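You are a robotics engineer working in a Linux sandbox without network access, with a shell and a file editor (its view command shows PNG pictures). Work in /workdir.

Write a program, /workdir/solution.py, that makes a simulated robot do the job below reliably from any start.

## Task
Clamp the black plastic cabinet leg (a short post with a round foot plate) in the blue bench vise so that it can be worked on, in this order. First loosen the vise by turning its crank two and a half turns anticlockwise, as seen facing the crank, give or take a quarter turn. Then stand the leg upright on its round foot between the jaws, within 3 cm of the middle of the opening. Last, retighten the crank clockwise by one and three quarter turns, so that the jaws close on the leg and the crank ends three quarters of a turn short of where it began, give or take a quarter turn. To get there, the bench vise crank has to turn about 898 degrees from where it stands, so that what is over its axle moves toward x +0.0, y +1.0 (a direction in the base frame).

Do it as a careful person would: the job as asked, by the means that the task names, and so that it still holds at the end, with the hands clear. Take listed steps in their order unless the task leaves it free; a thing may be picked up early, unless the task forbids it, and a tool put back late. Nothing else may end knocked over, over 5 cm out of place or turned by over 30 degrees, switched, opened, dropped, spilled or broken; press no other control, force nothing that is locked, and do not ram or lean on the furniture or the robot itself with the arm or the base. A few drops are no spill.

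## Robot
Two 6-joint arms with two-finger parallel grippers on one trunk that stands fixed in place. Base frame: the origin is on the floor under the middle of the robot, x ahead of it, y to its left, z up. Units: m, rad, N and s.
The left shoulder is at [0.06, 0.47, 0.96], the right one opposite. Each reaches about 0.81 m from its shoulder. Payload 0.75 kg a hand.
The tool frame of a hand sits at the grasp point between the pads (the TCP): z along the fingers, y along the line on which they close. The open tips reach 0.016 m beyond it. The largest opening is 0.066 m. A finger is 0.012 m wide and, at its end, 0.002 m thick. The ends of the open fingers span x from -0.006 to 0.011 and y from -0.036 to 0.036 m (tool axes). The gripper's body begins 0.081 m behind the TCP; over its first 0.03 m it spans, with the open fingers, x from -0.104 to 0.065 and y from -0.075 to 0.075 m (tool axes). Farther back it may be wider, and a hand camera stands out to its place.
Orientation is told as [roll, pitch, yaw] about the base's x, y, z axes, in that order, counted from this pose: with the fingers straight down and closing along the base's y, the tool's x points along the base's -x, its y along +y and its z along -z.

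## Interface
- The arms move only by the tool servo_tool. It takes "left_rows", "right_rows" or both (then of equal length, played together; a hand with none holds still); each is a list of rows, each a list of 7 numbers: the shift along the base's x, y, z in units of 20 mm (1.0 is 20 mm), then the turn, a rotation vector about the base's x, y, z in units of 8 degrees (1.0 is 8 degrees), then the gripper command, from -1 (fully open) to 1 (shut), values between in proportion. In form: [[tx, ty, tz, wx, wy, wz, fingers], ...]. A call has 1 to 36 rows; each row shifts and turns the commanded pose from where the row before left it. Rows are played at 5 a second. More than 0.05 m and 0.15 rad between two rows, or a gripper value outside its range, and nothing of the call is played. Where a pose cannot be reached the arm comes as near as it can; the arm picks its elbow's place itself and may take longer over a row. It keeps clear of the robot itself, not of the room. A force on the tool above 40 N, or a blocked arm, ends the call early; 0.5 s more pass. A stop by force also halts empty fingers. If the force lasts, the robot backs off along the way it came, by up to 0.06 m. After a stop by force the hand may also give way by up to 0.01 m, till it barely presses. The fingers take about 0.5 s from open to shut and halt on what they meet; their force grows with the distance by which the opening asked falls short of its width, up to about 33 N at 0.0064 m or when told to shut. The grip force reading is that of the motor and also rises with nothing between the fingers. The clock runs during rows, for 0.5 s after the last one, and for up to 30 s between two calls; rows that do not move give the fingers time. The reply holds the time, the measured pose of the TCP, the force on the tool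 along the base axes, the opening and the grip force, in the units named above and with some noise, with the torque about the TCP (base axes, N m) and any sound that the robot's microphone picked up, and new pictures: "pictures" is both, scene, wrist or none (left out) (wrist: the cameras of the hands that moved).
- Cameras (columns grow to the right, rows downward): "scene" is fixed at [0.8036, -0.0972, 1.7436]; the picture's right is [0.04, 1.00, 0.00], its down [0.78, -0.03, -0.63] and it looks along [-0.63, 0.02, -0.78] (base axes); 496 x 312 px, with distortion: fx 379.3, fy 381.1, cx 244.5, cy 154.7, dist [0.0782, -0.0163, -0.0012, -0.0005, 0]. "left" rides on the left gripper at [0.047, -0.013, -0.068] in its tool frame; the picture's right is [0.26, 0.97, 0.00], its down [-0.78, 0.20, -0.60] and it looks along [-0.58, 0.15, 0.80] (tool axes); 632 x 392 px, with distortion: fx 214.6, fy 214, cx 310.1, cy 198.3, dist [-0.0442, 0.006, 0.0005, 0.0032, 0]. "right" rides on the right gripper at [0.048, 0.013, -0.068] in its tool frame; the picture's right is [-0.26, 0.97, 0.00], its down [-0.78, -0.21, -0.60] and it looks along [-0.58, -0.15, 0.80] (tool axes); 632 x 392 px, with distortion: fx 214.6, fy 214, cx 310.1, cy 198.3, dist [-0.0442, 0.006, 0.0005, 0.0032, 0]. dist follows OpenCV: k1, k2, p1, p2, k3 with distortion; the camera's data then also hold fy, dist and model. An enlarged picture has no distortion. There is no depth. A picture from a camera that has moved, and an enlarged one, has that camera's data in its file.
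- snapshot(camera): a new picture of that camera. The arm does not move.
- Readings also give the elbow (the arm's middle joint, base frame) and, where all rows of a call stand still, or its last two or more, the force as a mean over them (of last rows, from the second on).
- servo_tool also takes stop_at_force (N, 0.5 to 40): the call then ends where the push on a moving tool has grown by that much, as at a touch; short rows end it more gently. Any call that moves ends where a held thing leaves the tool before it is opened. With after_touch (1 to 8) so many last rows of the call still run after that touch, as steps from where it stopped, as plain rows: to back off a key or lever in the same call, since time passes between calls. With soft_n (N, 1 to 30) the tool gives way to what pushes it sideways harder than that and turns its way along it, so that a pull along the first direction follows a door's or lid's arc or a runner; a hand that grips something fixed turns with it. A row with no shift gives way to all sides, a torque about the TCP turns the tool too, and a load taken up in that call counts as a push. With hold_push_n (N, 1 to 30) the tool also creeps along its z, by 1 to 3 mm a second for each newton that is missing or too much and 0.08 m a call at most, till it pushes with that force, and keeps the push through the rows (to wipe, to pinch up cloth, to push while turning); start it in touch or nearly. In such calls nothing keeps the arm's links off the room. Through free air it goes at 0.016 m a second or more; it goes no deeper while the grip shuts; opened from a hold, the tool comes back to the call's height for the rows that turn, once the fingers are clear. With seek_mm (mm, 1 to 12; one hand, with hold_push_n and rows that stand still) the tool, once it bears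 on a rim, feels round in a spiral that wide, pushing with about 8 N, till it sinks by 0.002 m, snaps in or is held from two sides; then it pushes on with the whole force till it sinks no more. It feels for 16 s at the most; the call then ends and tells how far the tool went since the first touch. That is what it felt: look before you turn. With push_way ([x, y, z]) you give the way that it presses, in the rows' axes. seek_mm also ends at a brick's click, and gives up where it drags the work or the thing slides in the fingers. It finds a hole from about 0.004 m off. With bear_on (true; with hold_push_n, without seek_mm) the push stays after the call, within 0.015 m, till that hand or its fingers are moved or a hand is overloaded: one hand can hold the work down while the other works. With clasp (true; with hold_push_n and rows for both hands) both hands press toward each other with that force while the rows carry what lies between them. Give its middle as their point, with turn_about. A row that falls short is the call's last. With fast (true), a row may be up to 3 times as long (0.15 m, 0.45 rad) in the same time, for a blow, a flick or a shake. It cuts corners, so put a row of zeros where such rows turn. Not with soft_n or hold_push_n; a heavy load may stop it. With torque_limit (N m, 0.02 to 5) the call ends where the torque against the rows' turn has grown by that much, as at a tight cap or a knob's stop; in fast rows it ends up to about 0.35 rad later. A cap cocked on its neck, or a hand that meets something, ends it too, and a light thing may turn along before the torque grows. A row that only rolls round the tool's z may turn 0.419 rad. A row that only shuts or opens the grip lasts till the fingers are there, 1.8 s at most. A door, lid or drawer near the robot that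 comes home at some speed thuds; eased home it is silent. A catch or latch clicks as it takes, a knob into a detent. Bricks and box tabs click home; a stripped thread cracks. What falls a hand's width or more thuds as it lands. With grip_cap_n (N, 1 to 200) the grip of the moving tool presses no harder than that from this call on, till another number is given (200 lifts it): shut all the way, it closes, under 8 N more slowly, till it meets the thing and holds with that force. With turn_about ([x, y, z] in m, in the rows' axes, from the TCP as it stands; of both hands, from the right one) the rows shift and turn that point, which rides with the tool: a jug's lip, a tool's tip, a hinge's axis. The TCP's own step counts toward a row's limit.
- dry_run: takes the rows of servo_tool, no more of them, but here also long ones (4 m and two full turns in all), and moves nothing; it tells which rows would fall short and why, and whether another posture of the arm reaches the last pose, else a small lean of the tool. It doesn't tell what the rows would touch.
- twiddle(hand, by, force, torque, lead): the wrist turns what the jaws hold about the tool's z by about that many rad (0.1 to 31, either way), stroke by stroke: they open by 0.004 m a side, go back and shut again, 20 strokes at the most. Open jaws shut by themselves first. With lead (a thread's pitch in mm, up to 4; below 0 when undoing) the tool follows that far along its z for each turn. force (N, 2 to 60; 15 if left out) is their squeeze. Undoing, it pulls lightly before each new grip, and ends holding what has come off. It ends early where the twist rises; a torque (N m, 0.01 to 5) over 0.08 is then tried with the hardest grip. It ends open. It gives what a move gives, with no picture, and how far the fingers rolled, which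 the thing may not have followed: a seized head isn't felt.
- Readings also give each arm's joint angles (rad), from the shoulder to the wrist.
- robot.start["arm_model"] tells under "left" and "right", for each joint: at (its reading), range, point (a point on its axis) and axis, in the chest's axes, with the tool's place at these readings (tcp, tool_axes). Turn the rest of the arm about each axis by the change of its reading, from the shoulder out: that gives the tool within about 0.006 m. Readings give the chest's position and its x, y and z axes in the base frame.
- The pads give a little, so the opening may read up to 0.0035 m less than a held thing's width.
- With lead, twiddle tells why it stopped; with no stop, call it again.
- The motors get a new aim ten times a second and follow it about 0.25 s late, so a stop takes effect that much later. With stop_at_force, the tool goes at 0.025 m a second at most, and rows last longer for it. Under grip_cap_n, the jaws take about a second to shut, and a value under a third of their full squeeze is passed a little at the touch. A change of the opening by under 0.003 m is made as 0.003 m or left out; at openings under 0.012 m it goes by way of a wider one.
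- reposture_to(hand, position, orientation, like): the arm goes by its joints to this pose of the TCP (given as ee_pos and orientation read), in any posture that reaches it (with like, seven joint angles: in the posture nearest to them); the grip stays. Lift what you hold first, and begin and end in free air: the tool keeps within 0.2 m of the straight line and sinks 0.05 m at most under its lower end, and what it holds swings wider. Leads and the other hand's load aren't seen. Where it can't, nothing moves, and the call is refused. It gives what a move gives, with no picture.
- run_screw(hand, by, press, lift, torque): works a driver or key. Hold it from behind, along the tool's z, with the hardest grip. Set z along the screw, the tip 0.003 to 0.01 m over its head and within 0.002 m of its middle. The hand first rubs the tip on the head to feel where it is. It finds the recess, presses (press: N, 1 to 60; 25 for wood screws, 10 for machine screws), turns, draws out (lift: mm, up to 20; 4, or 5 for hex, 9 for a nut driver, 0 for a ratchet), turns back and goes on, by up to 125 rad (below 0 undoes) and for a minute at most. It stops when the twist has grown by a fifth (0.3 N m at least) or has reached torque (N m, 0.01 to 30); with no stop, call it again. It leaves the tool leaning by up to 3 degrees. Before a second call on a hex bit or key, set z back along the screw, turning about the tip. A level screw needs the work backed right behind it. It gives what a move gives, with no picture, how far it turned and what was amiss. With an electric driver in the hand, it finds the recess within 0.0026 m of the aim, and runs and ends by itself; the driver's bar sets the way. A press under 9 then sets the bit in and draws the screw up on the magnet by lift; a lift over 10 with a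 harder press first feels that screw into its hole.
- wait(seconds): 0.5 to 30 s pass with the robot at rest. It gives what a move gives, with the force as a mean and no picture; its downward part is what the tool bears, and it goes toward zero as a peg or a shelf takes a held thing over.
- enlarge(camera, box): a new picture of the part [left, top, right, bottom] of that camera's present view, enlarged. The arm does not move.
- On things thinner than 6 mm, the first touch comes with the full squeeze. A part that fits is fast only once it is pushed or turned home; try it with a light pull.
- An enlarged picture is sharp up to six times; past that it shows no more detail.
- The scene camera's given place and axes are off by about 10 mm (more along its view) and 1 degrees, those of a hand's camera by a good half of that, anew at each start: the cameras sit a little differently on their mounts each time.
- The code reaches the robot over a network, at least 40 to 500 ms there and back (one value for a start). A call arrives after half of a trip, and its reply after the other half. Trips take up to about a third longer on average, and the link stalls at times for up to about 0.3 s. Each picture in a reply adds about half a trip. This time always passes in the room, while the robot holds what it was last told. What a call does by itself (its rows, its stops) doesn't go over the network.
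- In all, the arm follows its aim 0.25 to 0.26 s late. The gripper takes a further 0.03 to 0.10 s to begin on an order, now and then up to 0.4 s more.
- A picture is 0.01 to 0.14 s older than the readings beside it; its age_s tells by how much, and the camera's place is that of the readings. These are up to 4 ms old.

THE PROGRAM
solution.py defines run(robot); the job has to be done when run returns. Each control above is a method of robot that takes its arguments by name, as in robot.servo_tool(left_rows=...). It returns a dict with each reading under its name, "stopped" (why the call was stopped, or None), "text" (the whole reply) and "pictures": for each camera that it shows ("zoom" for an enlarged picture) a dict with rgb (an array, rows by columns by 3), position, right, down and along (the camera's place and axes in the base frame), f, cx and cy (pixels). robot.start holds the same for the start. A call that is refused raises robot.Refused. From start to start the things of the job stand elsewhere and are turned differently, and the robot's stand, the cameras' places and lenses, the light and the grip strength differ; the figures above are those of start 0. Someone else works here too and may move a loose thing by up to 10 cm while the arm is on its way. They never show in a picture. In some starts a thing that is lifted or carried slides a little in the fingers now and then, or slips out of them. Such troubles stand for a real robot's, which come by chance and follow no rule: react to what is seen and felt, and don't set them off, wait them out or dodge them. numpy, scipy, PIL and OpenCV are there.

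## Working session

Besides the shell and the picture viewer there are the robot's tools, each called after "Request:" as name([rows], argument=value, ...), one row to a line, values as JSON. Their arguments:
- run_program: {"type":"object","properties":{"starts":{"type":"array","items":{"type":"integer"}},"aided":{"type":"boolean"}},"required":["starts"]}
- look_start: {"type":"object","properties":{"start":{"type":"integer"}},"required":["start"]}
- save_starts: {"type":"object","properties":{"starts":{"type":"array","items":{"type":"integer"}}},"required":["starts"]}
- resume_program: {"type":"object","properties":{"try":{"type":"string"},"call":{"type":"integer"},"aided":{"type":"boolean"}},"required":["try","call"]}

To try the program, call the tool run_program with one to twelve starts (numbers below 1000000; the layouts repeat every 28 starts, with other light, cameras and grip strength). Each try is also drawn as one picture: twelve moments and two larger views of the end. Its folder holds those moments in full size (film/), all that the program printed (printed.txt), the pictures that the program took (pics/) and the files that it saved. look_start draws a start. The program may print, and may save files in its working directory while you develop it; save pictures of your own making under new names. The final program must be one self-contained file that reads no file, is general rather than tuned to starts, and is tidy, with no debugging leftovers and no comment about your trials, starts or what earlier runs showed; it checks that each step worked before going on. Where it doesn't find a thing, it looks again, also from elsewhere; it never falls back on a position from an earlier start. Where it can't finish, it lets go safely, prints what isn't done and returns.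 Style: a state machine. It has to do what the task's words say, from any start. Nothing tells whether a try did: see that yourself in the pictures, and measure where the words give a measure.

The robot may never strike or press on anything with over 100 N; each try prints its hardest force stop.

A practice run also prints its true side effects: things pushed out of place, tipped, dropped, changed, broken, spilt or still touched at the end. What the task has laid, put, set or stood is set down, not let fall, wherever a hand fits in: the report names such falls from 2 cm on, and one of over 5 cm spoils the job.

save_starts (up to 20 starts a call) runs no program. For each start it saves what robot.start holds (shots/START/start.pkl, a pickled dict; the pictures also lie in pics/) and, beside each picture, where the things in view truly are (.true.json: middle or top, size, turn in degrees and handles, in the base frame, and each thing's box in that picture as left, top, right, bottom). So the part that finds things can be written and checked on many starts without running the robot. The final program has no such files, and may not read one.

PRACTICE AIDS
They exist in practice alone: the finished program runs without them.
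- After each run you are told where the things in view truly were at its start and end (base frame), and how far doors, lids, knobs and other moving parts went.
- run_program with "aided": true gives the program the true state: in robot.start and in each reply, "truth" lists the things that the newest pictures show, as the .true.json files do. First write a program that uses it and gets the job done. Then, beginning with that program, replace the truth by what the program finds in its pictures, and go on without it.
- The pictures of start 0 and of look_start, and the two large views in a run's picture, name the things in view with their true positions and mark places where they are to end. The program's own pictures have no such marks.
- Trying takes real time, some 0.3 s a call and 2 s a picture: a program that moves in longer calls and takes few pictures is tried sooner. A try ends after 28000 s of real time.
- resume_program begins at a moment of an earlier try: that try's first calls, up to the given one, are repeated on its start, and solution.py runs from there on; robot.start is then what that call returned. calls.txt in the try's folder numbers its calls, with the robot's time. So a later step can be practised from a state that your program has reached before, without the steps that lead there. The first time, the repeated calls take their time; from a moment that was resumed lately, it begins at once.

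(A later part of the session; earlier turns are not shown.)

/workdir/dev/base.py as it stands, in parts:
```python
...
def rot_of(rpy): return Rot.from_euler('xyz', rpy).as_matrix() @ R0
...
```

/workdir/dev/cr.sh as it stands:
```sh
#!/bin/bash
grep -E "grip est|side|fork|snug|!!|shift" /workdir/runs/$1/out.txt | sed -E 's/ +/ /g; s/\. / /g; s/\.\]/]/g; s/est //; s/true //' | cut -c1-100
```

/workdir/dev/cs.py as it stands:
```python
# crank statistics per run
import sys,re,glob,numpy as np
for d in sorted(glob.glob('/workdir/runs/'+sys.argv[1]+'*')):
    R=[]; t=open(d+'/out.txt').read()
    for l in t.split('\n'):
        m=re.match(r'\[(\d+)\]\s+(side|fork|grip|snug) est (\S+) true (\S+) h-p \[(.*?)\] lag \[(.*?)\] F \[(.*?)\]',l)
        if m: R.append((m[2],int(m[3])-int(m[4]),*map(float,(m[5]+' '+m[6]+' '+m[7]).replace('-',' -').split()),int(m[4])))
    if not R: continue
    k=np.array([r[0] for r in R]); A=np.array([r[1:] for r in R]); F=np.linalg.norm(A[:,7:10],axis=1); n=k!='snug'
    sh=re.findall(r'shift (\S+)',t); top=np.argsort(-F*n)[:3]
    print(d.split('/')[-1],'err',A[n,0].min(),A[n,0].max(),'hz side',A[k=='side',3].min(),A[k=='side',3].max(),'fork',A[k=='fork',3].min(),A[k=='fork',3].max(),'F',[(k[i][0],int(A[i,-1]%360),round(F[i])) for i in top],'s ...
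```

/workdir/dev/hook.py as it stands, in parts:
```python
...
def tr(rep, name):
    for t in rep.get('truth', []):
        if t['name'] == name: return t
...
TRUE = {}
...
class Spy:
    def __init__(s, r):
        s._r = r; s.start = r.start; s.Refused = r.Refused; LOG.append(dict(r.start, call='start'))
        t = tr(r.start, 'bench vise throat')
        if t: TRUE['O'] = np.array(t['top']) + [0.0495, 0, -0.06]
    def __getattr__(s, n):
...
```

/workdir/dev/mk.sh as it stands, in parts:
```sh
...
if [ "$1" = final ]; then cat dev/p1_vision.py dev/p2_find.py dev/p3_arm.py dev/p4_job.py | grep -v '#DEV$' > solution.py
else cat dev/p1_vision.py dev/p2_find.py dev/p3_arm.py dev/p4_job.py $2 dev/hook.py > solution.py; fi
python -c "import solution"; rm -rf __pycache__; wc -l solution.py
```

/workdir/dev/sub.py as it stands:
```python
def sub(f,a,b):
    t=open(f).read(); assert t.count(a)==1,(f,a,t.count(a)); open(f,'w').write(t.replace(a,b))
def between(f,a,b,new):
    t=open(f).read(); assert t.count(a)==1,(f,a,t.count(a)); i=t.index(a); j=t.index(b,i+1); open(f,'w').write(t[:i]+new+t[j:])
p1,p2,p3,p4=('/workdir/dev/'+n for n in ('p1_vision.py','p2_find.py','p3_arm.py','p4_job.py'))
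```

Request:
run_program(starts=[49,50,52,53,56,57,60,61,66,67,69,70], aided=true)

```text
start 49: the program ran to its end; ended at 434 s after 290 calls; force stops 0; side effects: none; picture: runs/021_start49/film.png
truly, at the start (base frame, m): bench vise crank middle [0.313, 0.222, 0.899], turned to 3378.0 degrees (shut 0.0, open 4200.0); cabinet leg middle [0.472, 0.037, 0.927], turned -115.0 degrees; bench vise throat top [0.48, 0.25, 0.94], turned -90.0 degrees; bench vise jaw middle [0.456, 0.25, 0.953], slid to 0.0563 (shut 0.0, open 0.07); staple gun lever middle [0.492, -0.325, 1.006], turned to -0.0 degrees (shut 0.0, open 19.0); staple gun middle [0.49, -0.34, 0.932], turned -98.0 degrees
truly, at the end (base frame, m): bench vise crank middle [0.309, 0.29, 0.919], turned to 3135.0 degrees (shut 0.0, open 4200.0); cabinet leg middle [0.506, 0.252, 0.988], turned -157.0 degrees; bench vise throat top [0.48, 0.25, 0.94], turned -90.0 degrees; bench vise jaw middle [0.452, 0.25, 0.953], slid to 0.0523 (shut 0.0, open 0.07); staple gun lever middle [0.492, -0.325, 1.006], turned to -0.0 degrees (shut 0.0, open 19.0); staple gun middle [0.49, -0.34, 0.932], turned -98.0 degrees; pine door blank middle [0.87, 0.28, 0.907], turned -92.0 degrees; laser measure switch middle [0.663, -0.056, 0.912], slid to 0.0 (shut 0.0, open 0.014); white door blank middle [0.87, 0.28, 0.889], turned -86.0 degrees
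truly, parts that move: bench vise crank turns from 0 (shut) to 4200 (open) degrees: 3378 at the start, 2475.2 to 3378.6 on the way, 3135 at the end; bench vise jaw slides from 0 (shut) to 70 (open) mm: 56.3 at the start, 41.3 to 56.3 on the way, 52.3 at the end; staple gun lever turns from 0 (shut) to 19 (open) degrees: -0 at the start, -0 to -0 on the way, -0 at the end; laser measure switch slides from 0 (shut) to 14 (open) mm: 0 at the start, 0 to 0 on the way, 0 at the end; laser measure measure key slides from 0 (shut) to 3 (open) mm: -0 at the start, -0 to -0 on the way, -0 at the end; line laser switch slides from 0 (shut) to 14 (open) mm: -0 at the start, -0 to -0 on the way, -0 at the end; hinge borer feed lever turns from 0 (shut) to 60 (open) degrees: -0 at the start, -0 to -0 on the way, -0 at the end
Done: the leg is clamped upright in the vise.

start 50: the program ran to its end; ended at 467 s after 307 calls; force stops 0; side effects: none; picture: runs/021_start50/film.png
truly, at the start (base frame, m): bench vise crank middle [0.313, 0.172, 0.899], turned to 3378.0 degrees (shut 0.0, open 4200.0); cabinet leg middle [0.507, -0.033, 0.927], turned -160.0 degrees; bench vise throat top [0.48, 0.2, 0.94], turned -90.0 degrees; staple gun lever middle [0.492, -0.375, 1.006], turned to -0.0 degrees (shut 0.0, open 19.0); bench vise jaw middle [0.456, 0.2, 0.953], slid to 0.0563 (shut 0.0, open 0.07); staple gun middle [0.49, -0.39, 0.932], turned -98.0 degrees; hinge borer quill middle [0.73, 0.63, 1.105], slid to -0.0 (shut 0.0, open 0.06); hinge borer bit middle [0.73, 0.63, 1.012], turned to 0.0 degrees (shut 0.0, open 360.0)
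truly, at the end (base frame, m): bench vise crank middle [0.309, 0.241, 0.922], turned to 3138.5 degrees (shut 0.0, open 4200.0); cabinet leg middle [0.506, 0.203, 0.988], turned 157.0 degrees; bench vise throat top [0.48, 0.2, 0.94], turned -90.0 degrees; bench vise jaw middle [0.452, 0.2, 0.953], slid to 0.0523 (shut 0.0, open 0.07); staple gun lever middle [0.492, -0.375, 1.006], turned to -0.0 degrees (shut 0.0, open 19.0); staple gun middle [0.49, -0.39, 0.932], turned -98.0 degrees; pine door blank middle [0.87, 0.23, 0.907], turned -92.0 degrees; white door blank middle [0.87, 0.23, 0.889], turned -86.0 degrees; laser measure switch middle [0.663, -0.124, 0.912], slid to 0.0 (shut 0.0, open 0.014)
truly, parts that move: bench vise crank turns from 0 (shut) to 4200 (open) degrees: 3378 at the start, 2478.3 to 3379 on the way, 3138.5 at the end; staple gun lever turns from 0 (shut) to 19 (open) degrees: -0 at the start, -0 to -0 on the way, -0 at the end; bench vise jaw slides from 0 (shut) to 70 (open) mm: 56.3 at the start, 41.3 to 56.3 on the way, 52.3 at the end; hinge borer quill slides from 0 (shut) to 60 (open) mm: -0 at the start, -0 to -0 on the way, -0 at the end; hinge borer bit turns from 0 (shut) to 360 (open) degrees: 0 at the start, 0 to 0 on the way, 0 at the end; laser measure switch slides from 0 (shut) to 14 (open) mm: 0 at the start, 0 to 0 on the way, 0 at the end; laser measure measure key slides from 0 (shut) to 3 (open) mm: -0 at the start, -0 to -0 on the way, -0 at the end; line laser switch slides from 0 (shut) to 14 (open) mm: -0 at the start, -0 to -0 on the way, -0 at the end
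Done: the leg is clamped upright in the vise.

start 52: the program ran to its end; ended at 502 s after 294 calls; force stops 0; side effects: none; picture: runs/021_start52/film.png
truly, at the start (base frame, m): bench vise crank middle [0.313, 0.222, 0.899], turned to 3378.0 degrees (shut 0.0, open 4200.0); cabinet leg middle [0.484, 0.133, 0.927], turned -19.0 degrees; bench vise throat top [0.48, 0.25, 0.94], turned -90.0 degrees; staple gun lever middle [0.492, -0.325, 1.006], turned to -0.0 degrees (shut 0.0, open 19.0); bench vise jaw middle [0.456, 0.25, 0.953], slid to 0.0563 (shut 0.0, open 0.07); staple gun middle [0.49, -0.34, 0.932], turned -98.0 degrees; hinge borer feed lever middle [0.648, 0.605, 1.224], turned to -0.0 degrees (shut 0.0, open 60.0)
truly, at the end (base frame, m): bench vise crank middle [0.309, 0.29, 0.919], turned to 3134.5 degrees (shut 0.0, open 4200.0); cabinet leg middle [0.506, 0.254, 0.988], turned -67.0 degrees; bench vise throat top [0.48, 0.25, 0.94], turned -90.0 degrees; bench vise jaw middle [0.452, 0.25, 0.953], slid to 0.0522 (shut 0.0, open 0.07); staple gun lever middle [0.492, -0.325, 1.006], turned to -0.0 degrees (shut 0.0, open 19.0); staple gun middle [0.49, -0.34, 0.932], turned -98.0 degrees; hinge borer feed lever middle [0.648, 0.605, 1.224], turned to -0.0 degrees (shut 0.0, open 60.0); laser measure switch middle [0.663, -0.049, 0.912], slid to 0.0 (shut 0.0, open 0.014); pine door blank middle [0.87, 0.28, 0.907], turned -92.0 degrees; white door blank middle [0.87, 0.28, 0.889], turned -86.0 degrees; laser measure measure key middle [0.688, -0.073, 0.911], slid to -0.0 (shut 0.0, open 0.003)
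truly, parts that move: bench vise crank turns from 0 (shut) to 4200 (open) degrees: 3378 at the start, 2479.9 to 3378.2 on the way, 3134.5 at the end; staple gun lever turns from 0 (shut) to 19 (open) degrees: -0 at the start, -0 to -0 on the way, -0 at the end; bench vise jaw slides from 0 (shut) to 70 (open) mm: 56.3 at the start, 41.3 to 56.3 on the way, 52.2 at the end; hinge borer feed lever turns from 0 (shut) to 60 (open) degrees: -0 at the start, -0 to -0 on the way, -0 at the end; laser measure switch slides from 0 (shut) to 14 (open) mm: 0 at the start, 0 to 0 on the way, 0 at the end; laser measure measure key slides from 0 (shut) to 3 (open) mm: -0 at the start, -0 to -0 on the way, -0 at the end; line laser switch slides from 0 (shut) to 14 (open) mm: -0 at the start, -0 to -0 on the way, -0 at the end
Done: the leg is clamped upright in the vise.

start 53: the program ran to its end; ended at 270 s after 173 calls; force stops 0; side effects: leveller is still touched; picture: runs/021_start53/film.png
truly, at the start (base frame, m): bench vise crank middle [0.263, 0.222, 0.899], turned to 3378.0 degrees (shut 0.0, open 4200.0); cabinet leg middle [0.453, 0.003, 0.927], turned -110.0 degrees; bench vise jaw middle [0.406, 0.25, 0.953], slid to 0.0563 (shut 0.0, open 0.07); staple gun lever middle [0.442, -0.325, 1.006], turned to -0.0 degrees (shut 0.0, open 19.0); staple gun middle [0.44, -0.34, 0.932], turned -98.0 degrees; hinge borer feed lever middle [0.598, 0.605, 1.224], turned to -0.0 degrees (shut 0.0, open 60.0); brad nailer trigger middle [0.57, -0.678, 0.91], slid to -0.0 (shut 0.0, open 0.008); brad nailer middle [0.599, -0.692, 0.91], turned -90.0 degrees; hinge borer switch middle [0.614, 0.7, 1.143], slid to -0.0 (shut 0.0, open 0.014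); stud finder switch middle [0.663, -0.365, 0.916], slid to 0.0 (shut 0.0, open 0.014)
truly, at the end (base frame, m): bench vise crank middle [0.248, 0.279, 0.96], turned to 2476.0 degrees (shut 0.0, open 4200.0); cabinet leg middle [0.393, 0.057, 1.055], turned -110.0 degrees; bench vise jaw middle [0.391, 0.25, 0.953], slid to 0.0413 (shut 0.0, open 0.07); staple gun lever middle [0.442, -0.325, 1.006], turned to -0.0 degrees (shut 0.0, open 19.0); staple gun middle [0.44, -0.34, 0.932], turned -98.0 degrees; laser measure switch middle [0.613, -0.048, 0.912], slid to 0.0 (shut 0.0, open 0.014); laser measure measure key middle [0.638, -0.072, 0.911], slid to -0.0 (shut 0.0, open 0.003); laser measure middle [0.65, -0.06, 0.894], turned -90.0 degrees; line laser switch middle [0.677, -0.19, 0.986], slid to -0.0 (shut 0.0, open 0.014); line laser middle [0.66, -0.19, 0.93], turned 90.0 degrees; brad nailer trigger middle [0.57, -0.678, 0.91], slid to -0.0 (shut 0.0, open 0.008); brad nailer middle [0.599, -0.692, 0.91], turned -90.0 degrees; stud finder switch middle [0.663, -0.365, 0.916], slid to 0.0 (shut 0.0, open 0.014)
truly, parts that move: bench vise crank turns from 0 (shut) to 4200 (open) degrees: 3378 at the start, 2476 to 3378.3 on the way, 2476 at the end; bench vise jaw slides from 0 (shut) to 70 (open) mm: 56.3 at the start, 41.3 to 56.3 on the way, 41.3 at the end; staple gun lever turns from 0 (shut) to 19 (open) degrees: -0 at the start, -0 to -0 on the way, -0 at the end; hinge borer feed lever turns from 0 (shut) to 60 (open) degrees: -0 at the start, -0 to -0 on the way, -0 at the end; brad nailer trigger slides from 0 (shut) to 8 (open) mm: -0 at the start, -0 to -0 on the way, -0 at the end; hinge borer switch slides from 0 (shut) to 14 (open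) mm: -0 at the start, -0 to -0 on the way, -0 at the end; stud finder switch slides from 0 (shut) to 14 (open) mm: 0 at the start, 0 to 0 on the way, 0 at the end; laser measure switch slides from 0 (shut) to 14 (open) mm: 0 at the start, 0 to 0 on the way, 0 at the end
line 1091, in place_leg
    note('gate', float(back), (arm.pose.place - gate.place) * 1000, (arm.aim.place - gate.place) * 1000, dev_foot(self)) #DEV
                                                                                                         ~~~~~~~~^^^^^^
  File "solution.py", line 1158, in dev_foot
    return l and f"true {((np.array(l['centre']) - TRUE['O'] - [-0.029, 0, 0.1075]) * 1000).round(1)} tilt {l['tilt']} yaw {l['yaw']%45} w {job.arm.opening*1000:.1f} F {job.arm.reading('wrist_force').round()}"
                                                   ~~~~^^^^^
KeyError: 'O'

start 56: the program ran to its end; ended at 540 s after 310 calls; force stops 1, the hardest at 40 N; side effects: none; picture: runs/021_start56/film.png
truly, at the start (base frame, m): bench vise crank middle [0.263, 0.172, 0.899], turned to 3378.0 degrees (shut 0.0, open 4200.0); cabinet leg middle [0.425, 0.066, 0.927], turned 96.0 degrees; bench vise throat top [0.43, 0.2, 0.94], turned -90.0 degrees; staple gun lever middle [0.442, -0.375, 1.006], turned to -0.0 degrees (shut 0.0, open 19.0); staple gun middle [0.44, -0.39, 0.932], turned -98.0 degrees; bench vise jaw middle [0.406, 0.2, 0.953], slid to 0.0563 (shut 0.0, open 0.07); hinge borer feed lever middle [0.598, 0.555, 1.224], turned to -0.0 degrees (shut 0.0, open 60.0); stud finder switch middle [0.663, -0.415, 0.916], slid to 0.0 (shut 0.0, open 0.014)
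truly, at the end (base frame, m): bench vise crank middle [0.259, 0.24, 0.918], turned to 3133.6 degrees (shut 0.0, open 4200.0); cabinet leg middle [0.456, 0.203, 0.988], turned 67.0 degrees; bench vise throat top [0.43, 0.2, 0.94], turned -90.0 degrees; bench vise jaw middle [0.402, 0.2, 0.953], slid to 0.0522 (shut 0.0, open 0.07); staple gun lever middle [0.442, -0.375, 1.006], turned to -0.0 degrees (shut 0.0, open 19.0); staple gun middle [0.44, -0.39, 0.932], turned -98.0 degrees; pine door blank middle [0.82, 0.23, 0.907], turned -92.0 degrees; white door blank middle [0.82, 0.23, 0.889], turned -86.0 degrees; laser measure switch middle [0.613, -0.12, 0.912], slid to 0.0 (shut 0.0, open 0.014); stud finder switch middle [0.663, -0.415, 0.916], slid to 0.0 (shut 0.0, open 0.014)
truly, parts that move: bench vise crank turns from 0 (shut) to 4200 (open) degrees: 3378 at the start, 2475.5 to 3378.5 on the way, 3133.6 at the end; staple gun lever turns from 0 (shut) to 19 (open) degrees: -0 at the start, -0 to -0 on the way, -0 at the end; bench vise jaw slides from 0 (shut) to 70 (open) mm: 56.3 at the start, 41.3 to 56.3 on the way, 52.2 at the end; hinge borer feed lever turns from 0 (shut) to 60 (open) degrees: -0 at the start, -0 to -0 on the way, -0 at the end; stud finder switch slides from 0 (shut) to 14 (open) mm: 0 at the start, 0 to 0 on the way, 0 at the end; laser measure switch slides from 0 (shut) to 14 (open) mm: 0 at the start, 0 to 0 on the way, 0 at the end; laser measure measure key slides from 0 (shut) to 3 (open) mm: -0 at the start, -0 to -0 on the way, -0 at the end; line laser switch slides from 0 (shut) to 14 (open) mm: -0 at the start, -0 to -0 on the way, -0 at the end
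Done: the leg is clamped upright in the vise.

start 57: the program ran to its end; ended at 491 s after 311 calls; force stops 1, the hardest at 40 N; side effects: none; picture: runs/021_start57/film.png
truly, at the start (base frame, m): bench vise crank middle [0.263, 0.222, 0.899], turned to 3378.0 degrees (shut 0.0, open 4200.0); cabinet leg middle [0.451, 0.033, 0.927], turned 105.0 degrees; bench vise throat top [0.43, 0.25, 0.94], turned -90.0 degrees; bench vise jaw middle [0.406, 0.25, 0.953], slid to 0.0563 (shut 0.0, open 0.07); staple gun lever middle [0.442, -0.325, 1.006], turned to -0.0 degrees (shut 0.0, open 19.0); staple gun middle [0.44, -0.34, 0.932], turned -98.0 degrees; brad nailer trigger middle [0.57, -0.678, 0.91], slid to -0.0 (shut 0.0, open 0.008); brad nailer middle [0.599, -0.692, 0.91], turned -90.0 degrees; stud finder switch middle [0.663, -0.365, 0.916], slid to 0.0 (shut 0.0, open 0.014)
truly, at the end (base frame, m): bench vise crank middle [0.259, 0.291, 0.92], turned to 3136.1 degrees (shut 0.0, open 4200.0); cabinet leg middle [0.456, 0.253, 0.988], turned 67.0 degrees; bench vise throat top [0.43, 0.25, 0.94], turned -90.0 degrees; bench vise jaw middle [0.402, 0.25, 0.953], slid to 0.0523 (shut 0.0, open 0.07); staple gun lever middle [0.442, -0.325, 1.006], turned to -0.0 degrees (shut 0.0, open 19.0); staple gun middle [0.44, -0.34, 0.932], turned -98.0 degrees; laser measure switch middle [0.613, -0.05, 0.912], slid to 0.0 (shut 0.0, open 0.014); pine door blank middle [0.82, 0.28, 0.907], turned -92.0 degrees; brad nailer trigger middle [0.57, -0.678, 0.91], slid to -0.0 (shut 0.0, open 0.008); white door blank middle [0.82, 0.28, 0.889], turned -86.0 degrees; brad nailer middle [0.599, -0.692, 0.91], turned -90.0 degrees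; laser measure measure key middle [0.638, -0.074, 0.911], slid to -0.0 (shut 0.0, open 0.003); laser measure middle [0.65, -0.062, 0.894], turned -90.0 degrees; stud finder switch middle [0.663, -0.365, 0.916], slid to 0.0 (shut 0.0, open 0.014)
truly, parts that move: bench vise crank turns from 0 (shut) to 4200 (open) degrees: 3378 at the start, 2475.4 to 3378.4 on the way, 3136.1 at the end; bench vise jaw slides from 0 (shut) to 70 (open) mm: 56.3 at the start, 41.3 to 56.3 on the way, 52.3 at the end; staple gun lever turns from 0 (shut) to 19 (open) degrees: -0 at the start, -0 to -0 on the way, -0 at the end; brad nailer trigger slides from 0 (shut) to 8 (open) mm: -0 at the start, -0 to -0 on the way, -0 at the end; stud finder switch slides from 0 (shut) to 14 (open) mm: 0 at the start, 0 to 0 on the way, 0 at the end; line laser switch slides from 0 (shut) to 14 (open) mm: -0 at the start, -0 to -0 on the way, -0 at the end; laser measure switch slides from 0 (shut) to 14 (open) mm: 0 at the start, 0 to 0 on the way, 0 at the end; laser measure measure key slides from 0 (shut) to 3 (open) mm: -0 at the start, -0 to -0 on the way, -0 at the end
Done: the leg is clamped upright in the vise.

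start 60: the program ran to its end; ended at 555 s after 321 calls; force stops 1, the hardest at 40 N; side effects: none; picture: runs/021_start60/film.png
truly, at the start (base frame, m): bench vise crank middle [0.263, 0.172, 0.899], turned to 3378.0 degrees (shut 0.0, open 4200.0); cabinet leg middle [0.468, -0.032, 0.927], turned -79.0 degrees; bench vise throat top [0.43, 0.2, 0.94], turned -90.0 degrees; staple gun lever middle [0.442, -0.375, 1.006], turned to -0.0 degrees (shut 0.0, open 19.0); bench vise jaw middle [0.406, 0.2, 0.953], slid to 0.0563 (shut 0.0, open 0.07); staple gun middle [0.44, -0.39, 0.932], turned -98.0 degrees; hinge borer feed lever middle [0.598, 0.555, 1.224], turned to -0.0 degrees (shut 0.0, open 60.0); hinge borer switch middle [0.614, 0.65, 1.143], slid to -0.0 (shut 0.0, open 0.014); hinge borer quill middle [0.68, 0.63, 1.105], slid to -0.0 (shut 0.0, open 0.06); hinge borer bit middle [0.68, 0.63, 1.012], turned to 0.0 degrees (shut 0.0, open 360.0); stud finder switch middle [0.663, -0.415, 0.916], slid to 0.0 (shut 0.0, open 0.014)
truly, at the end (base frame, m): bench vise crank middle [0.259, 0.24, 0.919], turned to 3134.3 degrees (shut 0.0, open 4200.0); cabinet leg middle [0.456, 0.202, 0.988], turned -113.0 degrees; bench vise throat top [0.43, 0.2, 0.94], turned -90.0 degrees; bench vise jaw middle [0.402, 0.2, 0.953], slid to 0.0522 (shut 0.0, open 0.07); staple gun lever middle [0.442, -0.375, 1.006], turned to -0.0 degrees (shut 0.0, open 19.0); staple gun middle [0.44, -0.39, 0.932], turned -98.0 degrees; hinge borer feed lever middle [0.598, 0.555, 1.224], turned to -0.0 degrees (shut 0.0, open 60.0); pine door blank middle [0.82, 0.23, 0.907], turned -92.0 degrees; white door blank middle [0.82, 0.23, 0.889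], turned -86.0 degrees; laser measure switch middle [0.613, -0.141, 0.912], slid to 0.0 (shut 0.0, open 0.014); stud finder switch middle [0.663, -0.415, 0.916], slid to 0.0 (shut 0.0, open 0.014)
truly, parts that move: bench vise crank turns from 0 (shut) to 4200 (open) degrees: 3378 at the start, 2475.7 to 3378.2 on the way, 3134.3 at the end; staple gun lever turns from 0 (shut) to 19 (open) degrees: -0 at the start, -0 to -0 on the way, -0 at the end; bench vise jaw slides from 0 (shut) to 70 (open) mm: 56.3 at the start, 41.3 to 56.3 on the way, 52.2 at the end; hinge borer feed lever turns from 0 (shut) to 60 (open) degrees: -0 at the start, -0 to -0 on the way, -0 at the end; hinge borer switch slides from 0 (shut) to 14 (open) mm: -0 at the start, -0 to -0 on the way, -0 at the end; hinge borer quill slides from 0 (shut) to 60 (open) mm: -0 at the start, -0 to -0 on the way, -0 at the end; hinge borer bit turns from 0 (shut) to 360 (open) degrees: 0 at the start, 0 to 0 on the way, 0 at the end; stud finder switch slides from 0 (shut) to 14 (open) mm: 0 at the start, 0 to 0 on the way, 0 at the end
Done: the leg is clamped upright in the vise.

start 61: the program ran to its end; ended at 442 s after 291 calls; force stops 0; side effects: none; picture: runs/021_start61/film.png
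truly, at the start (base frame, m): bench vise crank middle [0.363, 0.172, 0.899], turned to 3378.0 degrees (shut 0.0, open 4200.0); cabinet leg middle [0.55, -0.036, 0.927], turned -174.0 degrees; bench vise throat top [0.53, 0.2, 0.94], turned -90.0 degrees; staple gun lever middle [0.542, -0.375, 1.006], turned to -0.0 degrees (shut 0.0, open 19.0); bench vise jaw middle [0.506, 0.2, 0.953], slid to 0.0563 (shut 0.0, open 0.07); staple gun middle [0.54, -0.39, 0.932], turned -98.0 degrees
truly, at the end (base frame, m): bench vise crank middle [0.359, 0.241, 0.922], turned to 3138.9 degrees (shut 0.0, open 4200.0); cabinet leg middle [0.556, 0.202, 0.988], turned 157.0 degrees; bench vise throat top [0.53, 0.2, 0.94], turned -90.0 degrees; bench vise jaw middle [0.502, 0.2, 0.953], slid to 0.0523 (shut 0.0, open 0.07); staple gun lever middle [0.542, -0.375, 1.006], turned to -0.0 degrees (shut 0.0, open 19.0); staple gun middle [0.54, -0.39, 0.932], turned -98.0 degrees; laser measure switch middle [0.713, -0.093, 0.912], slid to 0.0 (shut 0.0, open 0.014); pine door blank middle [0.92, 0.23, 0.907], turned -92.0 degrees; white door blank middle [0.92, 0.23, 0.889], turned -86.0 degrees; laser measure measure key middle [0.738, -0.117, 0.911], slid to -0.0 (shut 0.0, open 0.003); laser measure middle [0.75, -0.105, 0.894], turned -90.0 degrees
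truly, parts that move: bench vise crank turns from 0 (shut) to 4200 (open) degrees: 3378 at the start, 2476.1 to 3378.2 on the way, 3138.9 at the end; staple gun lever turns from 0 (shut) to 19 (open) degrees: -0 at the start, -0 to -0 on the way, -0 at the end; bench vise jaw slides from 0 (shut) to 70 (open) mm: 56.3 at the start, 41.3 to 56.3 on the way, 52.3 at the end; hinge borer feed lever turns from 0 (shut) to 60 (open) degrees: -0 at the start, -0 to -0 on the way, -0 at the end; laser measure switch slides from 0 (shut) to 14 (open) mm: 0 at the start, 0 to 0 on the way, 0 at the end; laser measure measure key slides from 0 (shut) to 3 (open) mm: -0 at the start, -0 to -0 on the way, -0 at the end; line laser switch slides from 0 (shut) to 14 (open) mm: -0 at the start, -0 to -0 on the way, -0 at the end; stud finder switch slides from 0 (shut) to 14 (open) mm: 0 at the start, 0 to 0 on the way, 0 at the end
Done: the leg is clamped upright in the vise.

start 66: the program ran to its end; ended at 532 s after 327 calls; force stops 1, the hardest at 40 N; side effects: none; picture: runs/021_start66/film.png
truly, at the start (base frame, m): bench vise crank middle [0.363, 0.222, 0.899], turned to 3378.0 degrees (shut 0.0, open 4200.0); cabinet leg middle [0.534, 0.067, 0.927], turned -15.0 degrees; bench vise throat top [0.53, 0.25, 0.94], turned -90.0 degrees; bench vise jaw middle [0.506, 0.25, 0.953], slid to 0.0563 (shut 0.0, open 0.07); staple gun lever middle [0.542, -0.325, 1.006], turned to -0.0 degrees (shut 0.0, open 19.0); staple gun middle [0.54, -0.34, 0.932], turned -98.0 degrees
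truly, at the end (base frame, m): bench vise crank middle [0.359, 0.291, 0.922], turned to 3139.1 degrees (shut 0.0, open 4200.0); cabinet leg middle [0.556, 0.251, 0.988], turned -23.0 degrees; bench vise throat top [0.53, 0.25, 0.94], turned -90.0 degrees; bench vise jaw middle [0.502, 0.25, 0.953], slid to 0.0523 (shut 0.0, open 0.07); staple gun lever middle [0.542, -0.325, 1.006], turned to -0.0 degrees (shut 0.0, open 19.0); staple gun middle [0.54, -0.34, 0.932], turned -98.0 degrees; pine door blank middle [0.92, 0.28, 0.907], turned -92.0 degrees; white door blank middle [0.92, 0.28, 0.889], turned -86.0 degrees; laser measure switch middle [0.713, -0.05, 0.912], slid to 0.0 (shut 0.0, open 0.014)
truly, parts that move: bench vise crank turns from 0 (shut) to 4200 (open) degrees: 3378 at the start, 2478.6 to 3379.3 on the way, 3139.1 at the end; bench vise jaw slides from 0 (shut) to 70 (open) mm: 56.3 at the start, 41.3 to 56.3 on the way, 52.3 at the end; staple gun lever turns from 0 (shut) to 19 (open) degrees: -0 at the start, -0 to -0 on the way, -0 at the end; hinge borer quill slides from 0 (shut) to 60 (open) mm: -0 at the start, -0 to -0 on the way, -0 at the end; laser measure switch slides from 0 (shut) to 14 (open) mm: 0 at the start, 0 to 0 on the way, 0 at the end; laser measure measure key slides from 0 (shut) to 3 (open) mm: -0 at the start, -0 to -0 on the way, -0 at the end; line laser switch slides from 0 (shut) to 14 (open) mm: -0 at the start, -0 to -0 on the way, -0 at the end; hinge borer feed lever turns from 0 (shut) to 60 (open) degrees: -0 at the start, -0 to -0 on the way, -0 at the end
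Done: the leg is clamped upright in the vise.

start 67: the program ran to its end; ended at 497 s after 294 calls; force stops 0; side effects: none; picture: runs/021_start67/film.png
truly, at the start (base frame, m): bench vise crank middle [0.363, 0.222, 0.899], turned to 3378.0 degrees (shut 0.0, open 4200.0); cabinet leg middle [0.567, 0.031, 0.927], turned -82.0 degrees; bench vise throat top [0.53, 0.25, 0.94], turned -90.0 degrees; bench vise jaw middle [0.506, 0.25, 0.953], slid to 0.0563 (shut 0.0, open 0.07); staple gun lever middle [0.542, -0.325, 1.006], turned to -0.0 degrees (shut 0.0, open 19.0); staple gun middle [0.54, -0.34, 0.932], turned -98.0 degrees; hinge borer feed lever middle [0.698, 0.605, 1.224], turned to -0.0 degrees (shut 0.0, open 60.0)
truly, at the end (base frame, m): bench vise crank middle [0.359, 0.291, 0.922], turned to 3138.3 degrees (shut 0.0, open 4200.0); cabinet leg middle [0.556, 0.255, 0.988], turned -113.0 degrees; bench vise throat top [0.53, 0.25, 0.94], turned -90.0 degrees; bench vise jaw middle [0.502, 0.25, 0.953], slid to 0.0523 (shut 0.0, open 0.07); staple gun lever middle [0.542, -0.325, 1.006], turned to -0.0 degrees (shut 0.0, open 19.0); staple gun middle [0.54, -0.34, 0.932], turned -98.0 degrees; pine door blank middle [0.92, 0.28, 0.907], turned -92.0 degrees; white door blank middle [0.92, 0.28, 0.889], turned -86.0 degrees
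truly, parts that move: bench vise crank turns from 0 (shut) to 4200 (open) degrees: 3378 at the start, 2474.6 to 3378.2 on the way, 3138.3 at the end; bench vise jaw slides from 0 (shut) to 70 (open) mm: 56.3 at the start, 41.2 to 56.3 on the way, 52.3 at the end; staple gun lever turns from 0 (shut) to 19 (open) degrees: -0 at the start, -0 to -0 on the way, -0 at the end; hinge borer feed lever turns from 0 (shut) to 60 (open) degrees: -0 at the start, -0 to -0 on the way, -0 at the end; hinge borer quill slides from 0 (shut) to 60 (open) mm: -0 at the start, -0 to -0 on the way, -0 at the end; laser measure switch slides from 0 (shut) to 14 (open) mm: 0 at the start, 0 to 0 on the way, 0 at the end; laser measure measure key slides from 0 (shut) to 3 (open) mm: -0 at the start, -0 to -0 on the way, -0 at the end; line laser switch slides from 0 (shut) to 14 (open) mm: -0 at the start, -0 to -0 on the way, -0 at the end
Done: the leg is clamped upright in the vise.

start 69: the program ran to its end; ended at 450 s after 298 calls; force stops 0; side effects: none; picture: runs/021_start69/film.png
truly, at the start (base frame, m): bench vise crank middle [0.363, 0.222, 0.899], turned to 3378.0 degrees (shut 0.0, open 4200.0); cabinet leg middle [0.524, 0.059, 0.927], turned -105.0 degrees; bench vise throat top [0.53, 0.25, 0.94], turned -90.0 degrees; bench vise jaw middle [0.506, 0.25, 0.953], slid to 0.0563 (shut 0.0, open 0.07); staple gun lever middle [0.542, -0.325, 1.006], turned to -0.0 degrees (shut 0.0, open 19.0); staple gun middle [0.54, -0.34, 0.932], turned -98.0 degrees; hinge borer feed lever middle [0.698, 0.605, 1.224], turned to -0.0 degrees (shut 0.0, open 60.0)
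truly, at the end (base frame, m): bench vise crank middle [0.359, 0.291, 0.921], turned to 3137.2 degrees (shut 0.0, open 4200.0); cabinet leg middle [0.556, 0.252, 0.988], turned -113.0 degrees; bench vise jaw middle [0.502, 0.25, 0.953], slid to 0.0523 (shut 0.0, open 0.07); staple gun lever middle [0.542, -0.325, 1.006], turned to -0.0 degrees (shut 0.0, open 19.0); staple gun middle [0.54, -0.34, 0.932], turned -98.0 degrees; pine door blank middle [0.92, 0.28, 0.907], turned -92.0 degrees; white door blank middle [0.92, 0.28, 0.889], turned -86.0 degrees
truly, parts that move: bench vise crank turns from 0 (shut) to 4200 (open) degrees: 3378 at the start, 2475.8 to 3378.2 on the way, 3137.2 at the end; bench vise jaw slides from 0 (shut) to 70 (open) mm: 56.3 at the start, 41.3 to 56.3 on the way, 52.3 at the end; staple gun lever turns from 0 (shut) to 19 (open) degrees: -0 at the start, -0 to -0 on the way, -0 at the end; hinge borer feed lever turns from 0 (shut) to 60 (open) degrees: -0 at the start, -0 to -0 on the way, -0 at the end; laser measure switch slides from 0 (shut) to 14 (open) mm: 0 at the start, 0 to 0 on the way, 0 at the end; laser measure measure key slides from 0 (shut) to 3 (open) mm: -0 at the start, -0 to -0 on the way, -0 at the end; line laser switch slides from 0 (shut) to 14 (open) mm: -0 at the start, -0 to -0 on the way, -0 at the end; hinge borer switch slides from 0 (shut) to 14 (open) mm: -0 at the start, -0 to -0 on the way, -0 at the end
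Done: the leg is clamped upright in the vise.

start 70: the program ran to its end; ended at 526 s after 301 calls; force stops 1, the hardest at 40 N; side effects: none; picture: runs/021_start70/film.png
truly, at the start (base frame, m): bench vise crank middle [0.313, 0.222, 0.899], turned to 3378.0 degrees (shut 0.0, open 4200.0); cabinet leg middle [0.505, 0.051, 0.927], turned -84.0 degrees; bench vise throat top [0.48, 0.25, 0.94], turned -90.0 degrees; staple gun lever middle [0.492, -0.325, 1.006], turned to -0.0 degrees (shut 0.0, open 19.0); bench vise jaw middle [0.456, 0.25, 0.953], slid to 0.0563 (shut 0.0, open 0.07); staple gun middle [0.49, -0.34, 0.932], turned -98.0 degrees; hinge borer feed lever middle [0.648, 0.605, 1.224], turned to -0.0 degrees (shut 0.0, open 60.0)
truly, at the end (base frame, m): bench vise crank middle [0.309, 0.291, 0.922], turned to 3138.7 degrees (shut 0.0, open 4200.0); cabinet leg middle [0.506, 0.253, 0.988], turned -113.0 degrees; bench vise throat top [0.48, 0.25, 0.94], turned -90.0 degrees; bench vise jaw middle [0.452, 0.25, 0.953], slid to 0.0523 (shut 0.0, open 0.07); staple gun lever middle [0.492, -0.325, 1.006], turned to -0.0 degrees (shut 0.0, open 19.0); staple gun middle [0.49, -0.34, 0.932], turned -98.0 degrees; laser measure switch middle [0.663, 0.027, 0.912], slid to 0.0 (shut 0.0, open 0.014); laser measure measure key middle [0.688, 0.003, 0.911], slid to -0.0 (shut 0.0, open 0.003); laser measure middle [0.7, 0.015, 0.894], turned -90.0 degrees; pine door blank middle [0.87, 0.28, 0.907], turned -92.0 degrees; white door blank middle [0.87, 0.28, 0.889], turned -86.0 degrees
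truly, parts that move: bench vise crank turns from 0 (shut) to 4200 (open) degrees: 3378 at the start, 2476.6 to 3379.9 on the way, 3138.7 at the end; staple gun lever turns from 0 (shut) to 19 (open) degrees: -0 at the start, -0 to -0 on the way, -0 at the end; bench vise jaw slides from 0 (shut) to 70 (open) mm: 56.3 at the start, 41.3 to 56.3 on the way, 52.3 at the end; hinge borer feed lever turns from 0 (shut) to 60 (open) degrees: -0 at the start, -0 to -0 on the way, -0 at the end; laser measure switch slides from 0 (shut) to 14 (open) mm: 0 at the start, 0 to 0 on the way, 0 at the end; laser measure measure key slides from 0 (shut) to 3 (open) mm: -0 at the start, -0 to -0 on the way, -0 at the end; line laser switch slides from 0 (shut) to 14 (open) mm: -0 at the start, -0 to -0 on the way, -0 at the end; hinge borer quill slides from 0 (shut) to 60 (open) mm: -0 at the start, -0 to -0 on the way, -0 at the end
Done: the leg is clamped upright in the vise.
```

```bash
cd /workdir; export OMP_NUM_THREADS=1 OPENBLAS_NUM_THREADS=1; python - <<'E'
import sys; sys.path.insert(0,'dev')
from sub import *
sub('dev/hook.py',"""        t = tr(r.start, 'bench vise throat')
        if t: TRUE['O'] = np.array(t['top']) + [0.0495, 0, -0.06]""","""        t = tr(r.start, 'bench vise jaw')
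        TRUE['O'] = np.array(t['centre']) + [0.0735, 0, -0.073] if t else np.zeros(3)""")
E
cat > dev/dist.py <<'E'
# disturbances: leg moves between calls while fingers are away; slips while held
from dbg import *
import os
from base import rot_of
for run in sorted(sum([glob.glob('runs/'+a+'*') for a in sys.argv[1:]],[])):
  if not os.path.exists(run+'/log.pkl'): continue
  L=pickle.load(open(f'{run}/log.pkl','rb')); last=None; ev=[]; rel=[]
  for i,r in enumerate(L):
    l=tr(r,'cabinet leg')
    if not l or 'left_ee_pos' not in r: continue
    c=np.array(l['centre']); p=np.array(r['left_ee_pos']); held=0.03<r['left_gripper_width']<0.04 and np.linalg.norm(c-p)<0.07
    if held: rel.append(np.r_[(c-p)@rot_of(r['left_orientation'])*1000])
    if last and not held and not last[1] and np.linalg.norm(c-last[0])>0.008: ev.append((i,((c-last[0])*1000).round()))
    last=(c,held)
  print(run[5:],ev,'in hand range',np.ptp(rel,axis=0).round() if rel else None)
E
python dev/dist.py 018 021; python dev/cs.py 021 | cut -c1-200; grep -B1 '!!' runs/021*/out.txt | cut -c6-150
```

```text
018_start27 [] in hand range [4. 3. 9.]
018_start45 [] in hand range [5. 4. 3.]
018_start46 [] in hand range [3. 7. 3.]
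018_start47 [] in hand range [4. 5. 8.]
018_start48 [] in hand range [3. 5. 2.]
018_start6 [] in hand range [6. 7. 3.]
021_start49 [] in hand range [4. 1. 3.]
021_start50 [] in hand range [6. 5. 6.]
021_start52 [] in hand range [2. 2. 2.]
021_start53 [] in hand range [5. 3. 5.]
021_start56 [] in hand range [8. 3. 5.]
021_start57 [] in hand range [ 6.  3. 17.]
021_start60 [] in hand range [6. 3. 6.]
021_start61 [] in hand range [19. 17. 16.]
021_start66 [] in hand range [2. 2. 3.]
021_start67 [] in hand range [6. 6. 7.]
021_start69 [] in hand range [ 7.  8. 11.]
021_start70 [] in hand range [5. 6. 1.]
021_start49 err -6.0 11.0 hz side -9.0 17.0 fork -11.0 8.0 F [('s', 64, 40), ('s', 237, 28), ('s', 85, 28)] snug [114 108 103  98  94] [39.] shift ['0.08'] ['1.17'] !! 0 reads 4 views 4
021_start50 err -6.0 11.0 hz side -11.0 12.0 fork -18.0 -1.0 F [('s', 62, 40), ('s', 247, 31), ('s', 88, 28)] snug [110 105 100  96] [32.] shift ['0.62'] ['-2.34'] !! 0 reads 4 views 4
021_start52 err -6.0 12.0 hz side -7.0 16.0 fork -12.0 2.0 F [('s', 62, 35), ('s', 252, 30), ('s', 237, 26)] snug [117 112 106 101  96  94] [36.] shift ['0.81'] ['-1.19'] !! 0 reads 4 views 4
021_start53 err -5.0 2.0 hz side -8.0 9.0 fork -12.0 0.0 F [('s', 240, 28), ('s', 240, 27), ('s', 235, 25)] snug [] [] shift ['0.07'] ['0.43'] !! 0 reads 2 views 2
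021_start56 err -10.0 8.0 hz side -8.0 20.0 fork -7.0 13.0 F [('s', 62, 37), ('s', 245, 32), ('s', 248, 31)] snug [118 113 107 102  97] [28.] shift ['0.25'] ['3.85'] !! 1 reads 4 views 4
021_start57 err -6.0 10.0 hz side -7.0 11.0 fork -11.0 8.0 F [('s', 242, 30), ('s', 241, 28), ('s', 254, 28)] snug [117 111 105  99  95] [38.] shift ['0.11'] ['1.49'] !! 1 reads 5 views 5
021_start60 err -7.0 9.0 hz side -8.0 14.0 fork -14.0 9.0 F [('s', 248, 33), ('s', 43, 27), ('s', 259, 26)] snug [120 114 107 101  97  94] [38.] shift ['-0.14'] ['1.15'] !! 1 reads 5 views 5
021_start61 err -12.0 12.0 hz side -24.0 25.0 fork -8.0 9.0 F [('s', 172, 34), ('s', 63, 33), ('s', 242, 29)] snug [118 111 106 100  96] [28.] shift ['0.49'] ['4.58'] !! 0 reads 4 views 4
021_start66 err -4.0 8.0 hz side -10.0 11.0 fork -14.0 5.0 F [('s', 68, 29), ('s', 247, 25), ('s', 253, 25)] snug [122 116 110 105 100  97] [28.] shift ['0.44'] ['0.06'] !! 1 reads 5 views 5
021_start67 err -8.0 12.0 hz side -11.0 22.0 fork -9.0 9.0 F [('s', 242, 34), ('s', 63, 32), ('s', 253, 29)] snug [117 110 105  99  96] [32.] shift ['0.18'] ['2.56'] !! 0 reads 4 views 4
021_start69 err -9.0 8.0 hz side -9.0 19.0 fork -5.0 15.0 F [('s', 68, 32), ('s', 54, 30), ('s', 38, 27)] snug [110 105 100  95] [35.] shift ['0.47'] ['4.07'] !! 1 reads 5 views 5
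021_start70 err -6.0 9.0 hz side -12.0 10.0 fork -17.0 5.0 F [('s', 248, 31), ('s', 234, 31), ('s', 253, 31)] snug [116 110 105 100  96] [31.] shift ['0.72'] ['0.22'] !! 1 reads 5 views 5
021_start56/out.txt-[299]    snug est 135 true 97 h-p [  7. -12.  12.] lag [-3.  0. -8.] F [  6. -13. -24.] w 20.20
021_start56/out.txt:[300] !! ['stopped in row 2 (left hand): the force on the tool passed its limit at 40 N (the readings are from after the stop

021_start57/out.txt-[248]    grip est 452 true 442 h-p [ 2. -0. 22.] lag [-0. -0.  3.] F [-6.  1.  5.] w 17.40
021_start57/out.txt:[249] !! ['stopped in row 6 (left hand): the force on the tool passed its limit at 40 N (the readings are from after the stop

021_start60/out.txt-[254]    grip est 449 true 440 h-p [-0. -5. 22.] lag [ 0. -0.  5.] F [-3.  5.  4.] w 17.40
021_start60/out.txt:[255] !! ['stopped in row 6 (left hand): the force on the tool passed its limit at 40 N (the readings are from after the stop

021_start60/out.txt-[311]    snug est 133 true 94 h-p [ 4. -6.  9.] lag [ -4.   1. -16.] F [  7. -16. -34.] w 20.30
021_start60/out.txt:[312] !! ["left hand out of reach, approached as far as the arm can: row 1 (row 1: the arm can't take that pose from this pos

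021_start66/out.txt-[244]    side est 565 true 564 h-p [1. 1. 0.] lag [-5. -5. -2.] F [  7. -17.  -4.] w 21.30
021_start66/out.txt:[248] !! ['stopped in row 4 (left hand): the force on the tool passed its limit at 40 N (the readings are from after the stop

021_start69/out.txt-[46]    grip est 90 true 97 h-p [  5. -12. -18.] lag [-4. -2. -3.] F [ 1. -1. -0.] w 20.90
021_start69/out.txt:[47] !! ['stopped in row 5 (left hand): the held thing left the tool; the commanded pose is now the measured one']

021_start70/out.txt-[220]    side est 566 true 565 h-p [-10.   3.  -3.] lag [-4. -5. -2.] F [  7. -18.  -4.] w 21.20
021_start70/out.txt:[224] !! ['stopped in row 3 (left hand): the force on the tool passed its limit at 40 N (the readings are from after the stop
```

```bash
cd /workdir; for s in 57 61 69; do echo == $s; grep -E "leg held|foot|down|gate|widths|STATE (pi|pl|lo|fi|ch)" runs/021_start$s/out.txt | sed -E 's/ +/ /g' | cut -c1-150; done
```

```text
== 57
[0] STATE find_vise
[8] STATE loosen
[134] STATE find_leg
[138] STATE pick_leg
[165] widths [36.9 38.4 37.5] -4.57
[174] leg held [-0.1 -1.4 1.4] e [ 0.3 0.4 -0. ] lean [-0.5 0.1] sup 0.81 108 ([0.453, 0.033, 0.956], 0)
[174] STATE place_leg
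[177] gate 0.04 [ 3.3 -2.5 5.9] [ 0. 0. 24.9] true [ -33.5 -178. 76.5] tilt 1 yaw 16.0 w 36.0 F [ -4. 5. -10.]
[179] leg held [ 1.3 -1.7 0.5] e [0.6 0.8 0.2] lean [0.6 2.8] sup 0.81 108 ([0.455, 0.29, 1.057], 3)
[179] foot [ 1.8 41.4 69. ] [0.6 2.8] true [ 4.5 40. 69.5] tilt 3 yaw 23.0 w 36.0 F [-4. 0. -9.]
[182] leg held [ 0.3 -1.3 0.4] e [0.6 0.9 0.2] lean [-0.1 0.2] sup 0.78 108 ([0.452, 0.283, 1.054], 0)
[182] foot [ 0.7 33.7 66.2] [-0.1 0.2] true [ 1.5 33. 66.5] tilt 0 yaw 22.0 w 36.0 F [12. -3. 1.]
[186] leg held [ 1. -1.2 1.1] e [0.6 0.7 0. ] lean [ 0.3 -0.4] sup 0.76 108 ([0.45, 0.274, 1.044], 0)
[186] foot [-0.8 24.7 57.1] [ 0.3 -0.4] true [-0.5 24. 56.5] tilt 0 yaw 22.0 w 36.0 F [12. -3. 4.]
[192] leg held [ 0.5 -1. 0.1] e [ 0.7 0.5 -0.1] lean [0.6 0.1] sup 0.66 107 ([0.453, 0.267, 1.022], 1)
[192] foot [ 1.4 17.4 34.6] [0.6 0.1] true [ 2.5 17. 34.5] tilt 1 yaw 22.0 w 36.0 F [-15. 5. -8.]
[194] leg held [ 0.7 -1.4 0.9] e [ 1. 0.6 -0.3] lean [ 0.2 -0.1] sup 0.61 107 ([0.452, 0.256, 0.995], 0)
[194] foot [1. 5.3 8.2] [ 0.2 -0.1] true [1.5 6. 7.5] tilt 0 yaw 23.0 w 36.0 F [ 5. -2. 5.]
[195] down [0.3 3.2 0.6] [-0.1 -0.1] true [0.5 4. 0.5] tilt 1 yaw 23.0 w 36.0 F [ 6. -1. 8.]
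[197] STATE check_leg
[308] STATE check_leg
== 61
[0] STATE find_vise
[8] STATE loosen
[129] STATE find_leg
[133] STATE pick_leg
[156] widths [37.2 37.2 36. ] -15.00
[165] leg held [8.7 9. 3.3] e [ 1.1 -4.4 -2.3] lean [-0.8 -0.4] sup 0.96 111 ([0.554, -0.036, 0.941], 1)
[165] STATE place_leg
[169] gate 0.04 [ 1.9 -1.3 5.5] [ 0. 0. 33.8] true [ -32.5 -195. 70.5] tilt 2 yaw 10.0 w 36.0 F [ -6. 5. -10.]
[171] leg held [ 2.3 8.1 13.2] e [ 5.4 -0.2 -1.8] lean [2.1 5.9] sup 0.98 111 ([0.54, 0.236, 1.068], 5)
[171] foot [-16.9 47.1 92.3] [2.1 5.9] true [-10.5 36. 80.5] tilt 5 yaw 25.0 w 36.0 F [-17. 2. -8.]
[177] leg held [ 4. 6.5 13.2] e [ 4. -1.1 -1.1] lean [-1.7 -1.3] sup 0.94 111 ([0.55, 0.225, 1.044], 2)
[177] foot [ 0.4 24.7 57.4] [-1.7 -1.3] true [-0.5 25. 56.5] tilt 2 yaw 23.0 w 36.0 F [18. -2. 1.]
[182] leg held [ 3. 7.4 13.3] e [ 4. -1.1 -1. ] lean [ 0.1 -0.1] sup 0.96 113 ([0.552, 0.223, 1.043], 0)
[182] foot [ 1. 24.6 56.5] [ 0.1 -0.1] true [ 1.5 23. 55.5] tilt 0 yaw 23.0 w 36.0 F [-5. 2. 2.]
[184] leg held [ 4.9 6.5 13.4] e [ 4.3 -1.3 -1.1] lean [ 0.8 -0.2] sup 0.97 112 ([0.549, 0.214, 1.019], 1)
[184] foot [-1.3 14.5 32.2] [ 0.8 -0.2] true [-1.5 14. 31.5] tilt 1 yaw 22.0 w 36.0 F [4. 0. 5.]
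[187] leg held [ 5.6 7.1 13.3] e [ 4.4 -1.4 -1.4] lean [-0.2 -0.2] sup 0.95 112 ([0.549, 0.204, 0.994], 0)
[187] foot [-1.6 4.2 6.6] [-0.2 -0.2] true [-1.5 4. 6.5] tilt 0 yaw 22.0 w 36.0 F [ 3. -0. 6.]
[188] down [0.3 2.4 0.1] [-0.2 -0. ] true [0.5 3. 0.5] tilt 0 yaw 23.0 w 36.0 F [6. 1. 8.]
[190] STATE check_leg
[288] STATE check_leg
== 69
[0] STATE find_vise
[8] STATE loosen
[54] STATE loosen
[140] STATE find_leg
[144] STATE pick_leg
[166] widths [36.7 37.4 37.8] 2.63
[172] leg held [ 4.8 7. -2.6] e [ 1.9 -5.5 -1.9] lean [-0. -0.9] sup 0.88 112 ([0.524, 0.058, 0.957], 1)
[172] STATE place_leg
[175] gate 0.06 [ 4.6 -3.8 -2.1] [ 0. 0. 22.] true [ -84.5 -139. 64.5] tilt 0 yaw 27.0 w 36.0 F [ -3. 2. -10.]
[177] leg held [ 1.4 3.4 -0.9] e [ 3.4 -4.4 -1.2] lean [1.4 2.3] sup 0.88 111 ([0.542, 0.298, 1.068], 2)
[177] foot [-9.3 47.7 80.2] [1.4 2.3] true [-8.5 48. 80.5] tilt 2 yaw 24.0 w 36.0 F [-22. 4. -13.]
[182] leg held [ 1.9 3.3 -1.1] e [ 3.3 -4.8 -1. ] lean [-0.1 -0.3] sup 0.91 114 ([0.551, 0.286, 1.054], 1)
[182] foot [ 0.8 35.2 66.2] [-0.1 -0.3] true [ 0.5 36. 66.5] tilt 1 yaw 23.0 w 36.0 F [ 1. 0. -9.]
[188] leg held [ 1.5 2.7 -0.2] e [ 3. -5. -1.1] lean [-0.2 -0.1] sup 0.89 113 ([0.551, 0.276, 1.042], 0)
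[188] foot [ 0.1 24.8 54.6] [-0.2 -0.1] true [ 0.5 26. 54.5] tilt 0 yaw 23.0 w 36.0 F [-18. 6. -9.]
[194] leg held [ 1.7 3. -0.8] e [ 2.9 -5. -1.2] lean [0.1 0.4] sup 0.59 113 ([0.552, 0.266, 1.023], 0)
[194] foot [ 0.7 15.9 35.2] [0.1 0.4] true [ 1.5 16. 35.5] tilt 0 yaw 23.0 w 36.0 F [-10. 2. -6.]
[197] leg held [ 2.5 4.2 -1.3] e [ 3.1 -5.2 -1.2] lean [ 0.2 -0.7] sup 0.78 90 ([0.551, 0.253, 0.996], 0)
[197] foot [1.2 3.3 8.2] [ 0.2 -0.7] true [0.5 3. 8.5] tilt 0 yaw 22.0 w 36.0 F [-4. 2. -2.]
[198] down [-0.4 3. 1.4] [-0. -0.4] true [-0.5 3. 1.5] tilt 0 yaw 22.0 w 36.0 F [ 8. -4. 7.]
[200] STATE check_leg
[295] STATE check_leg
```

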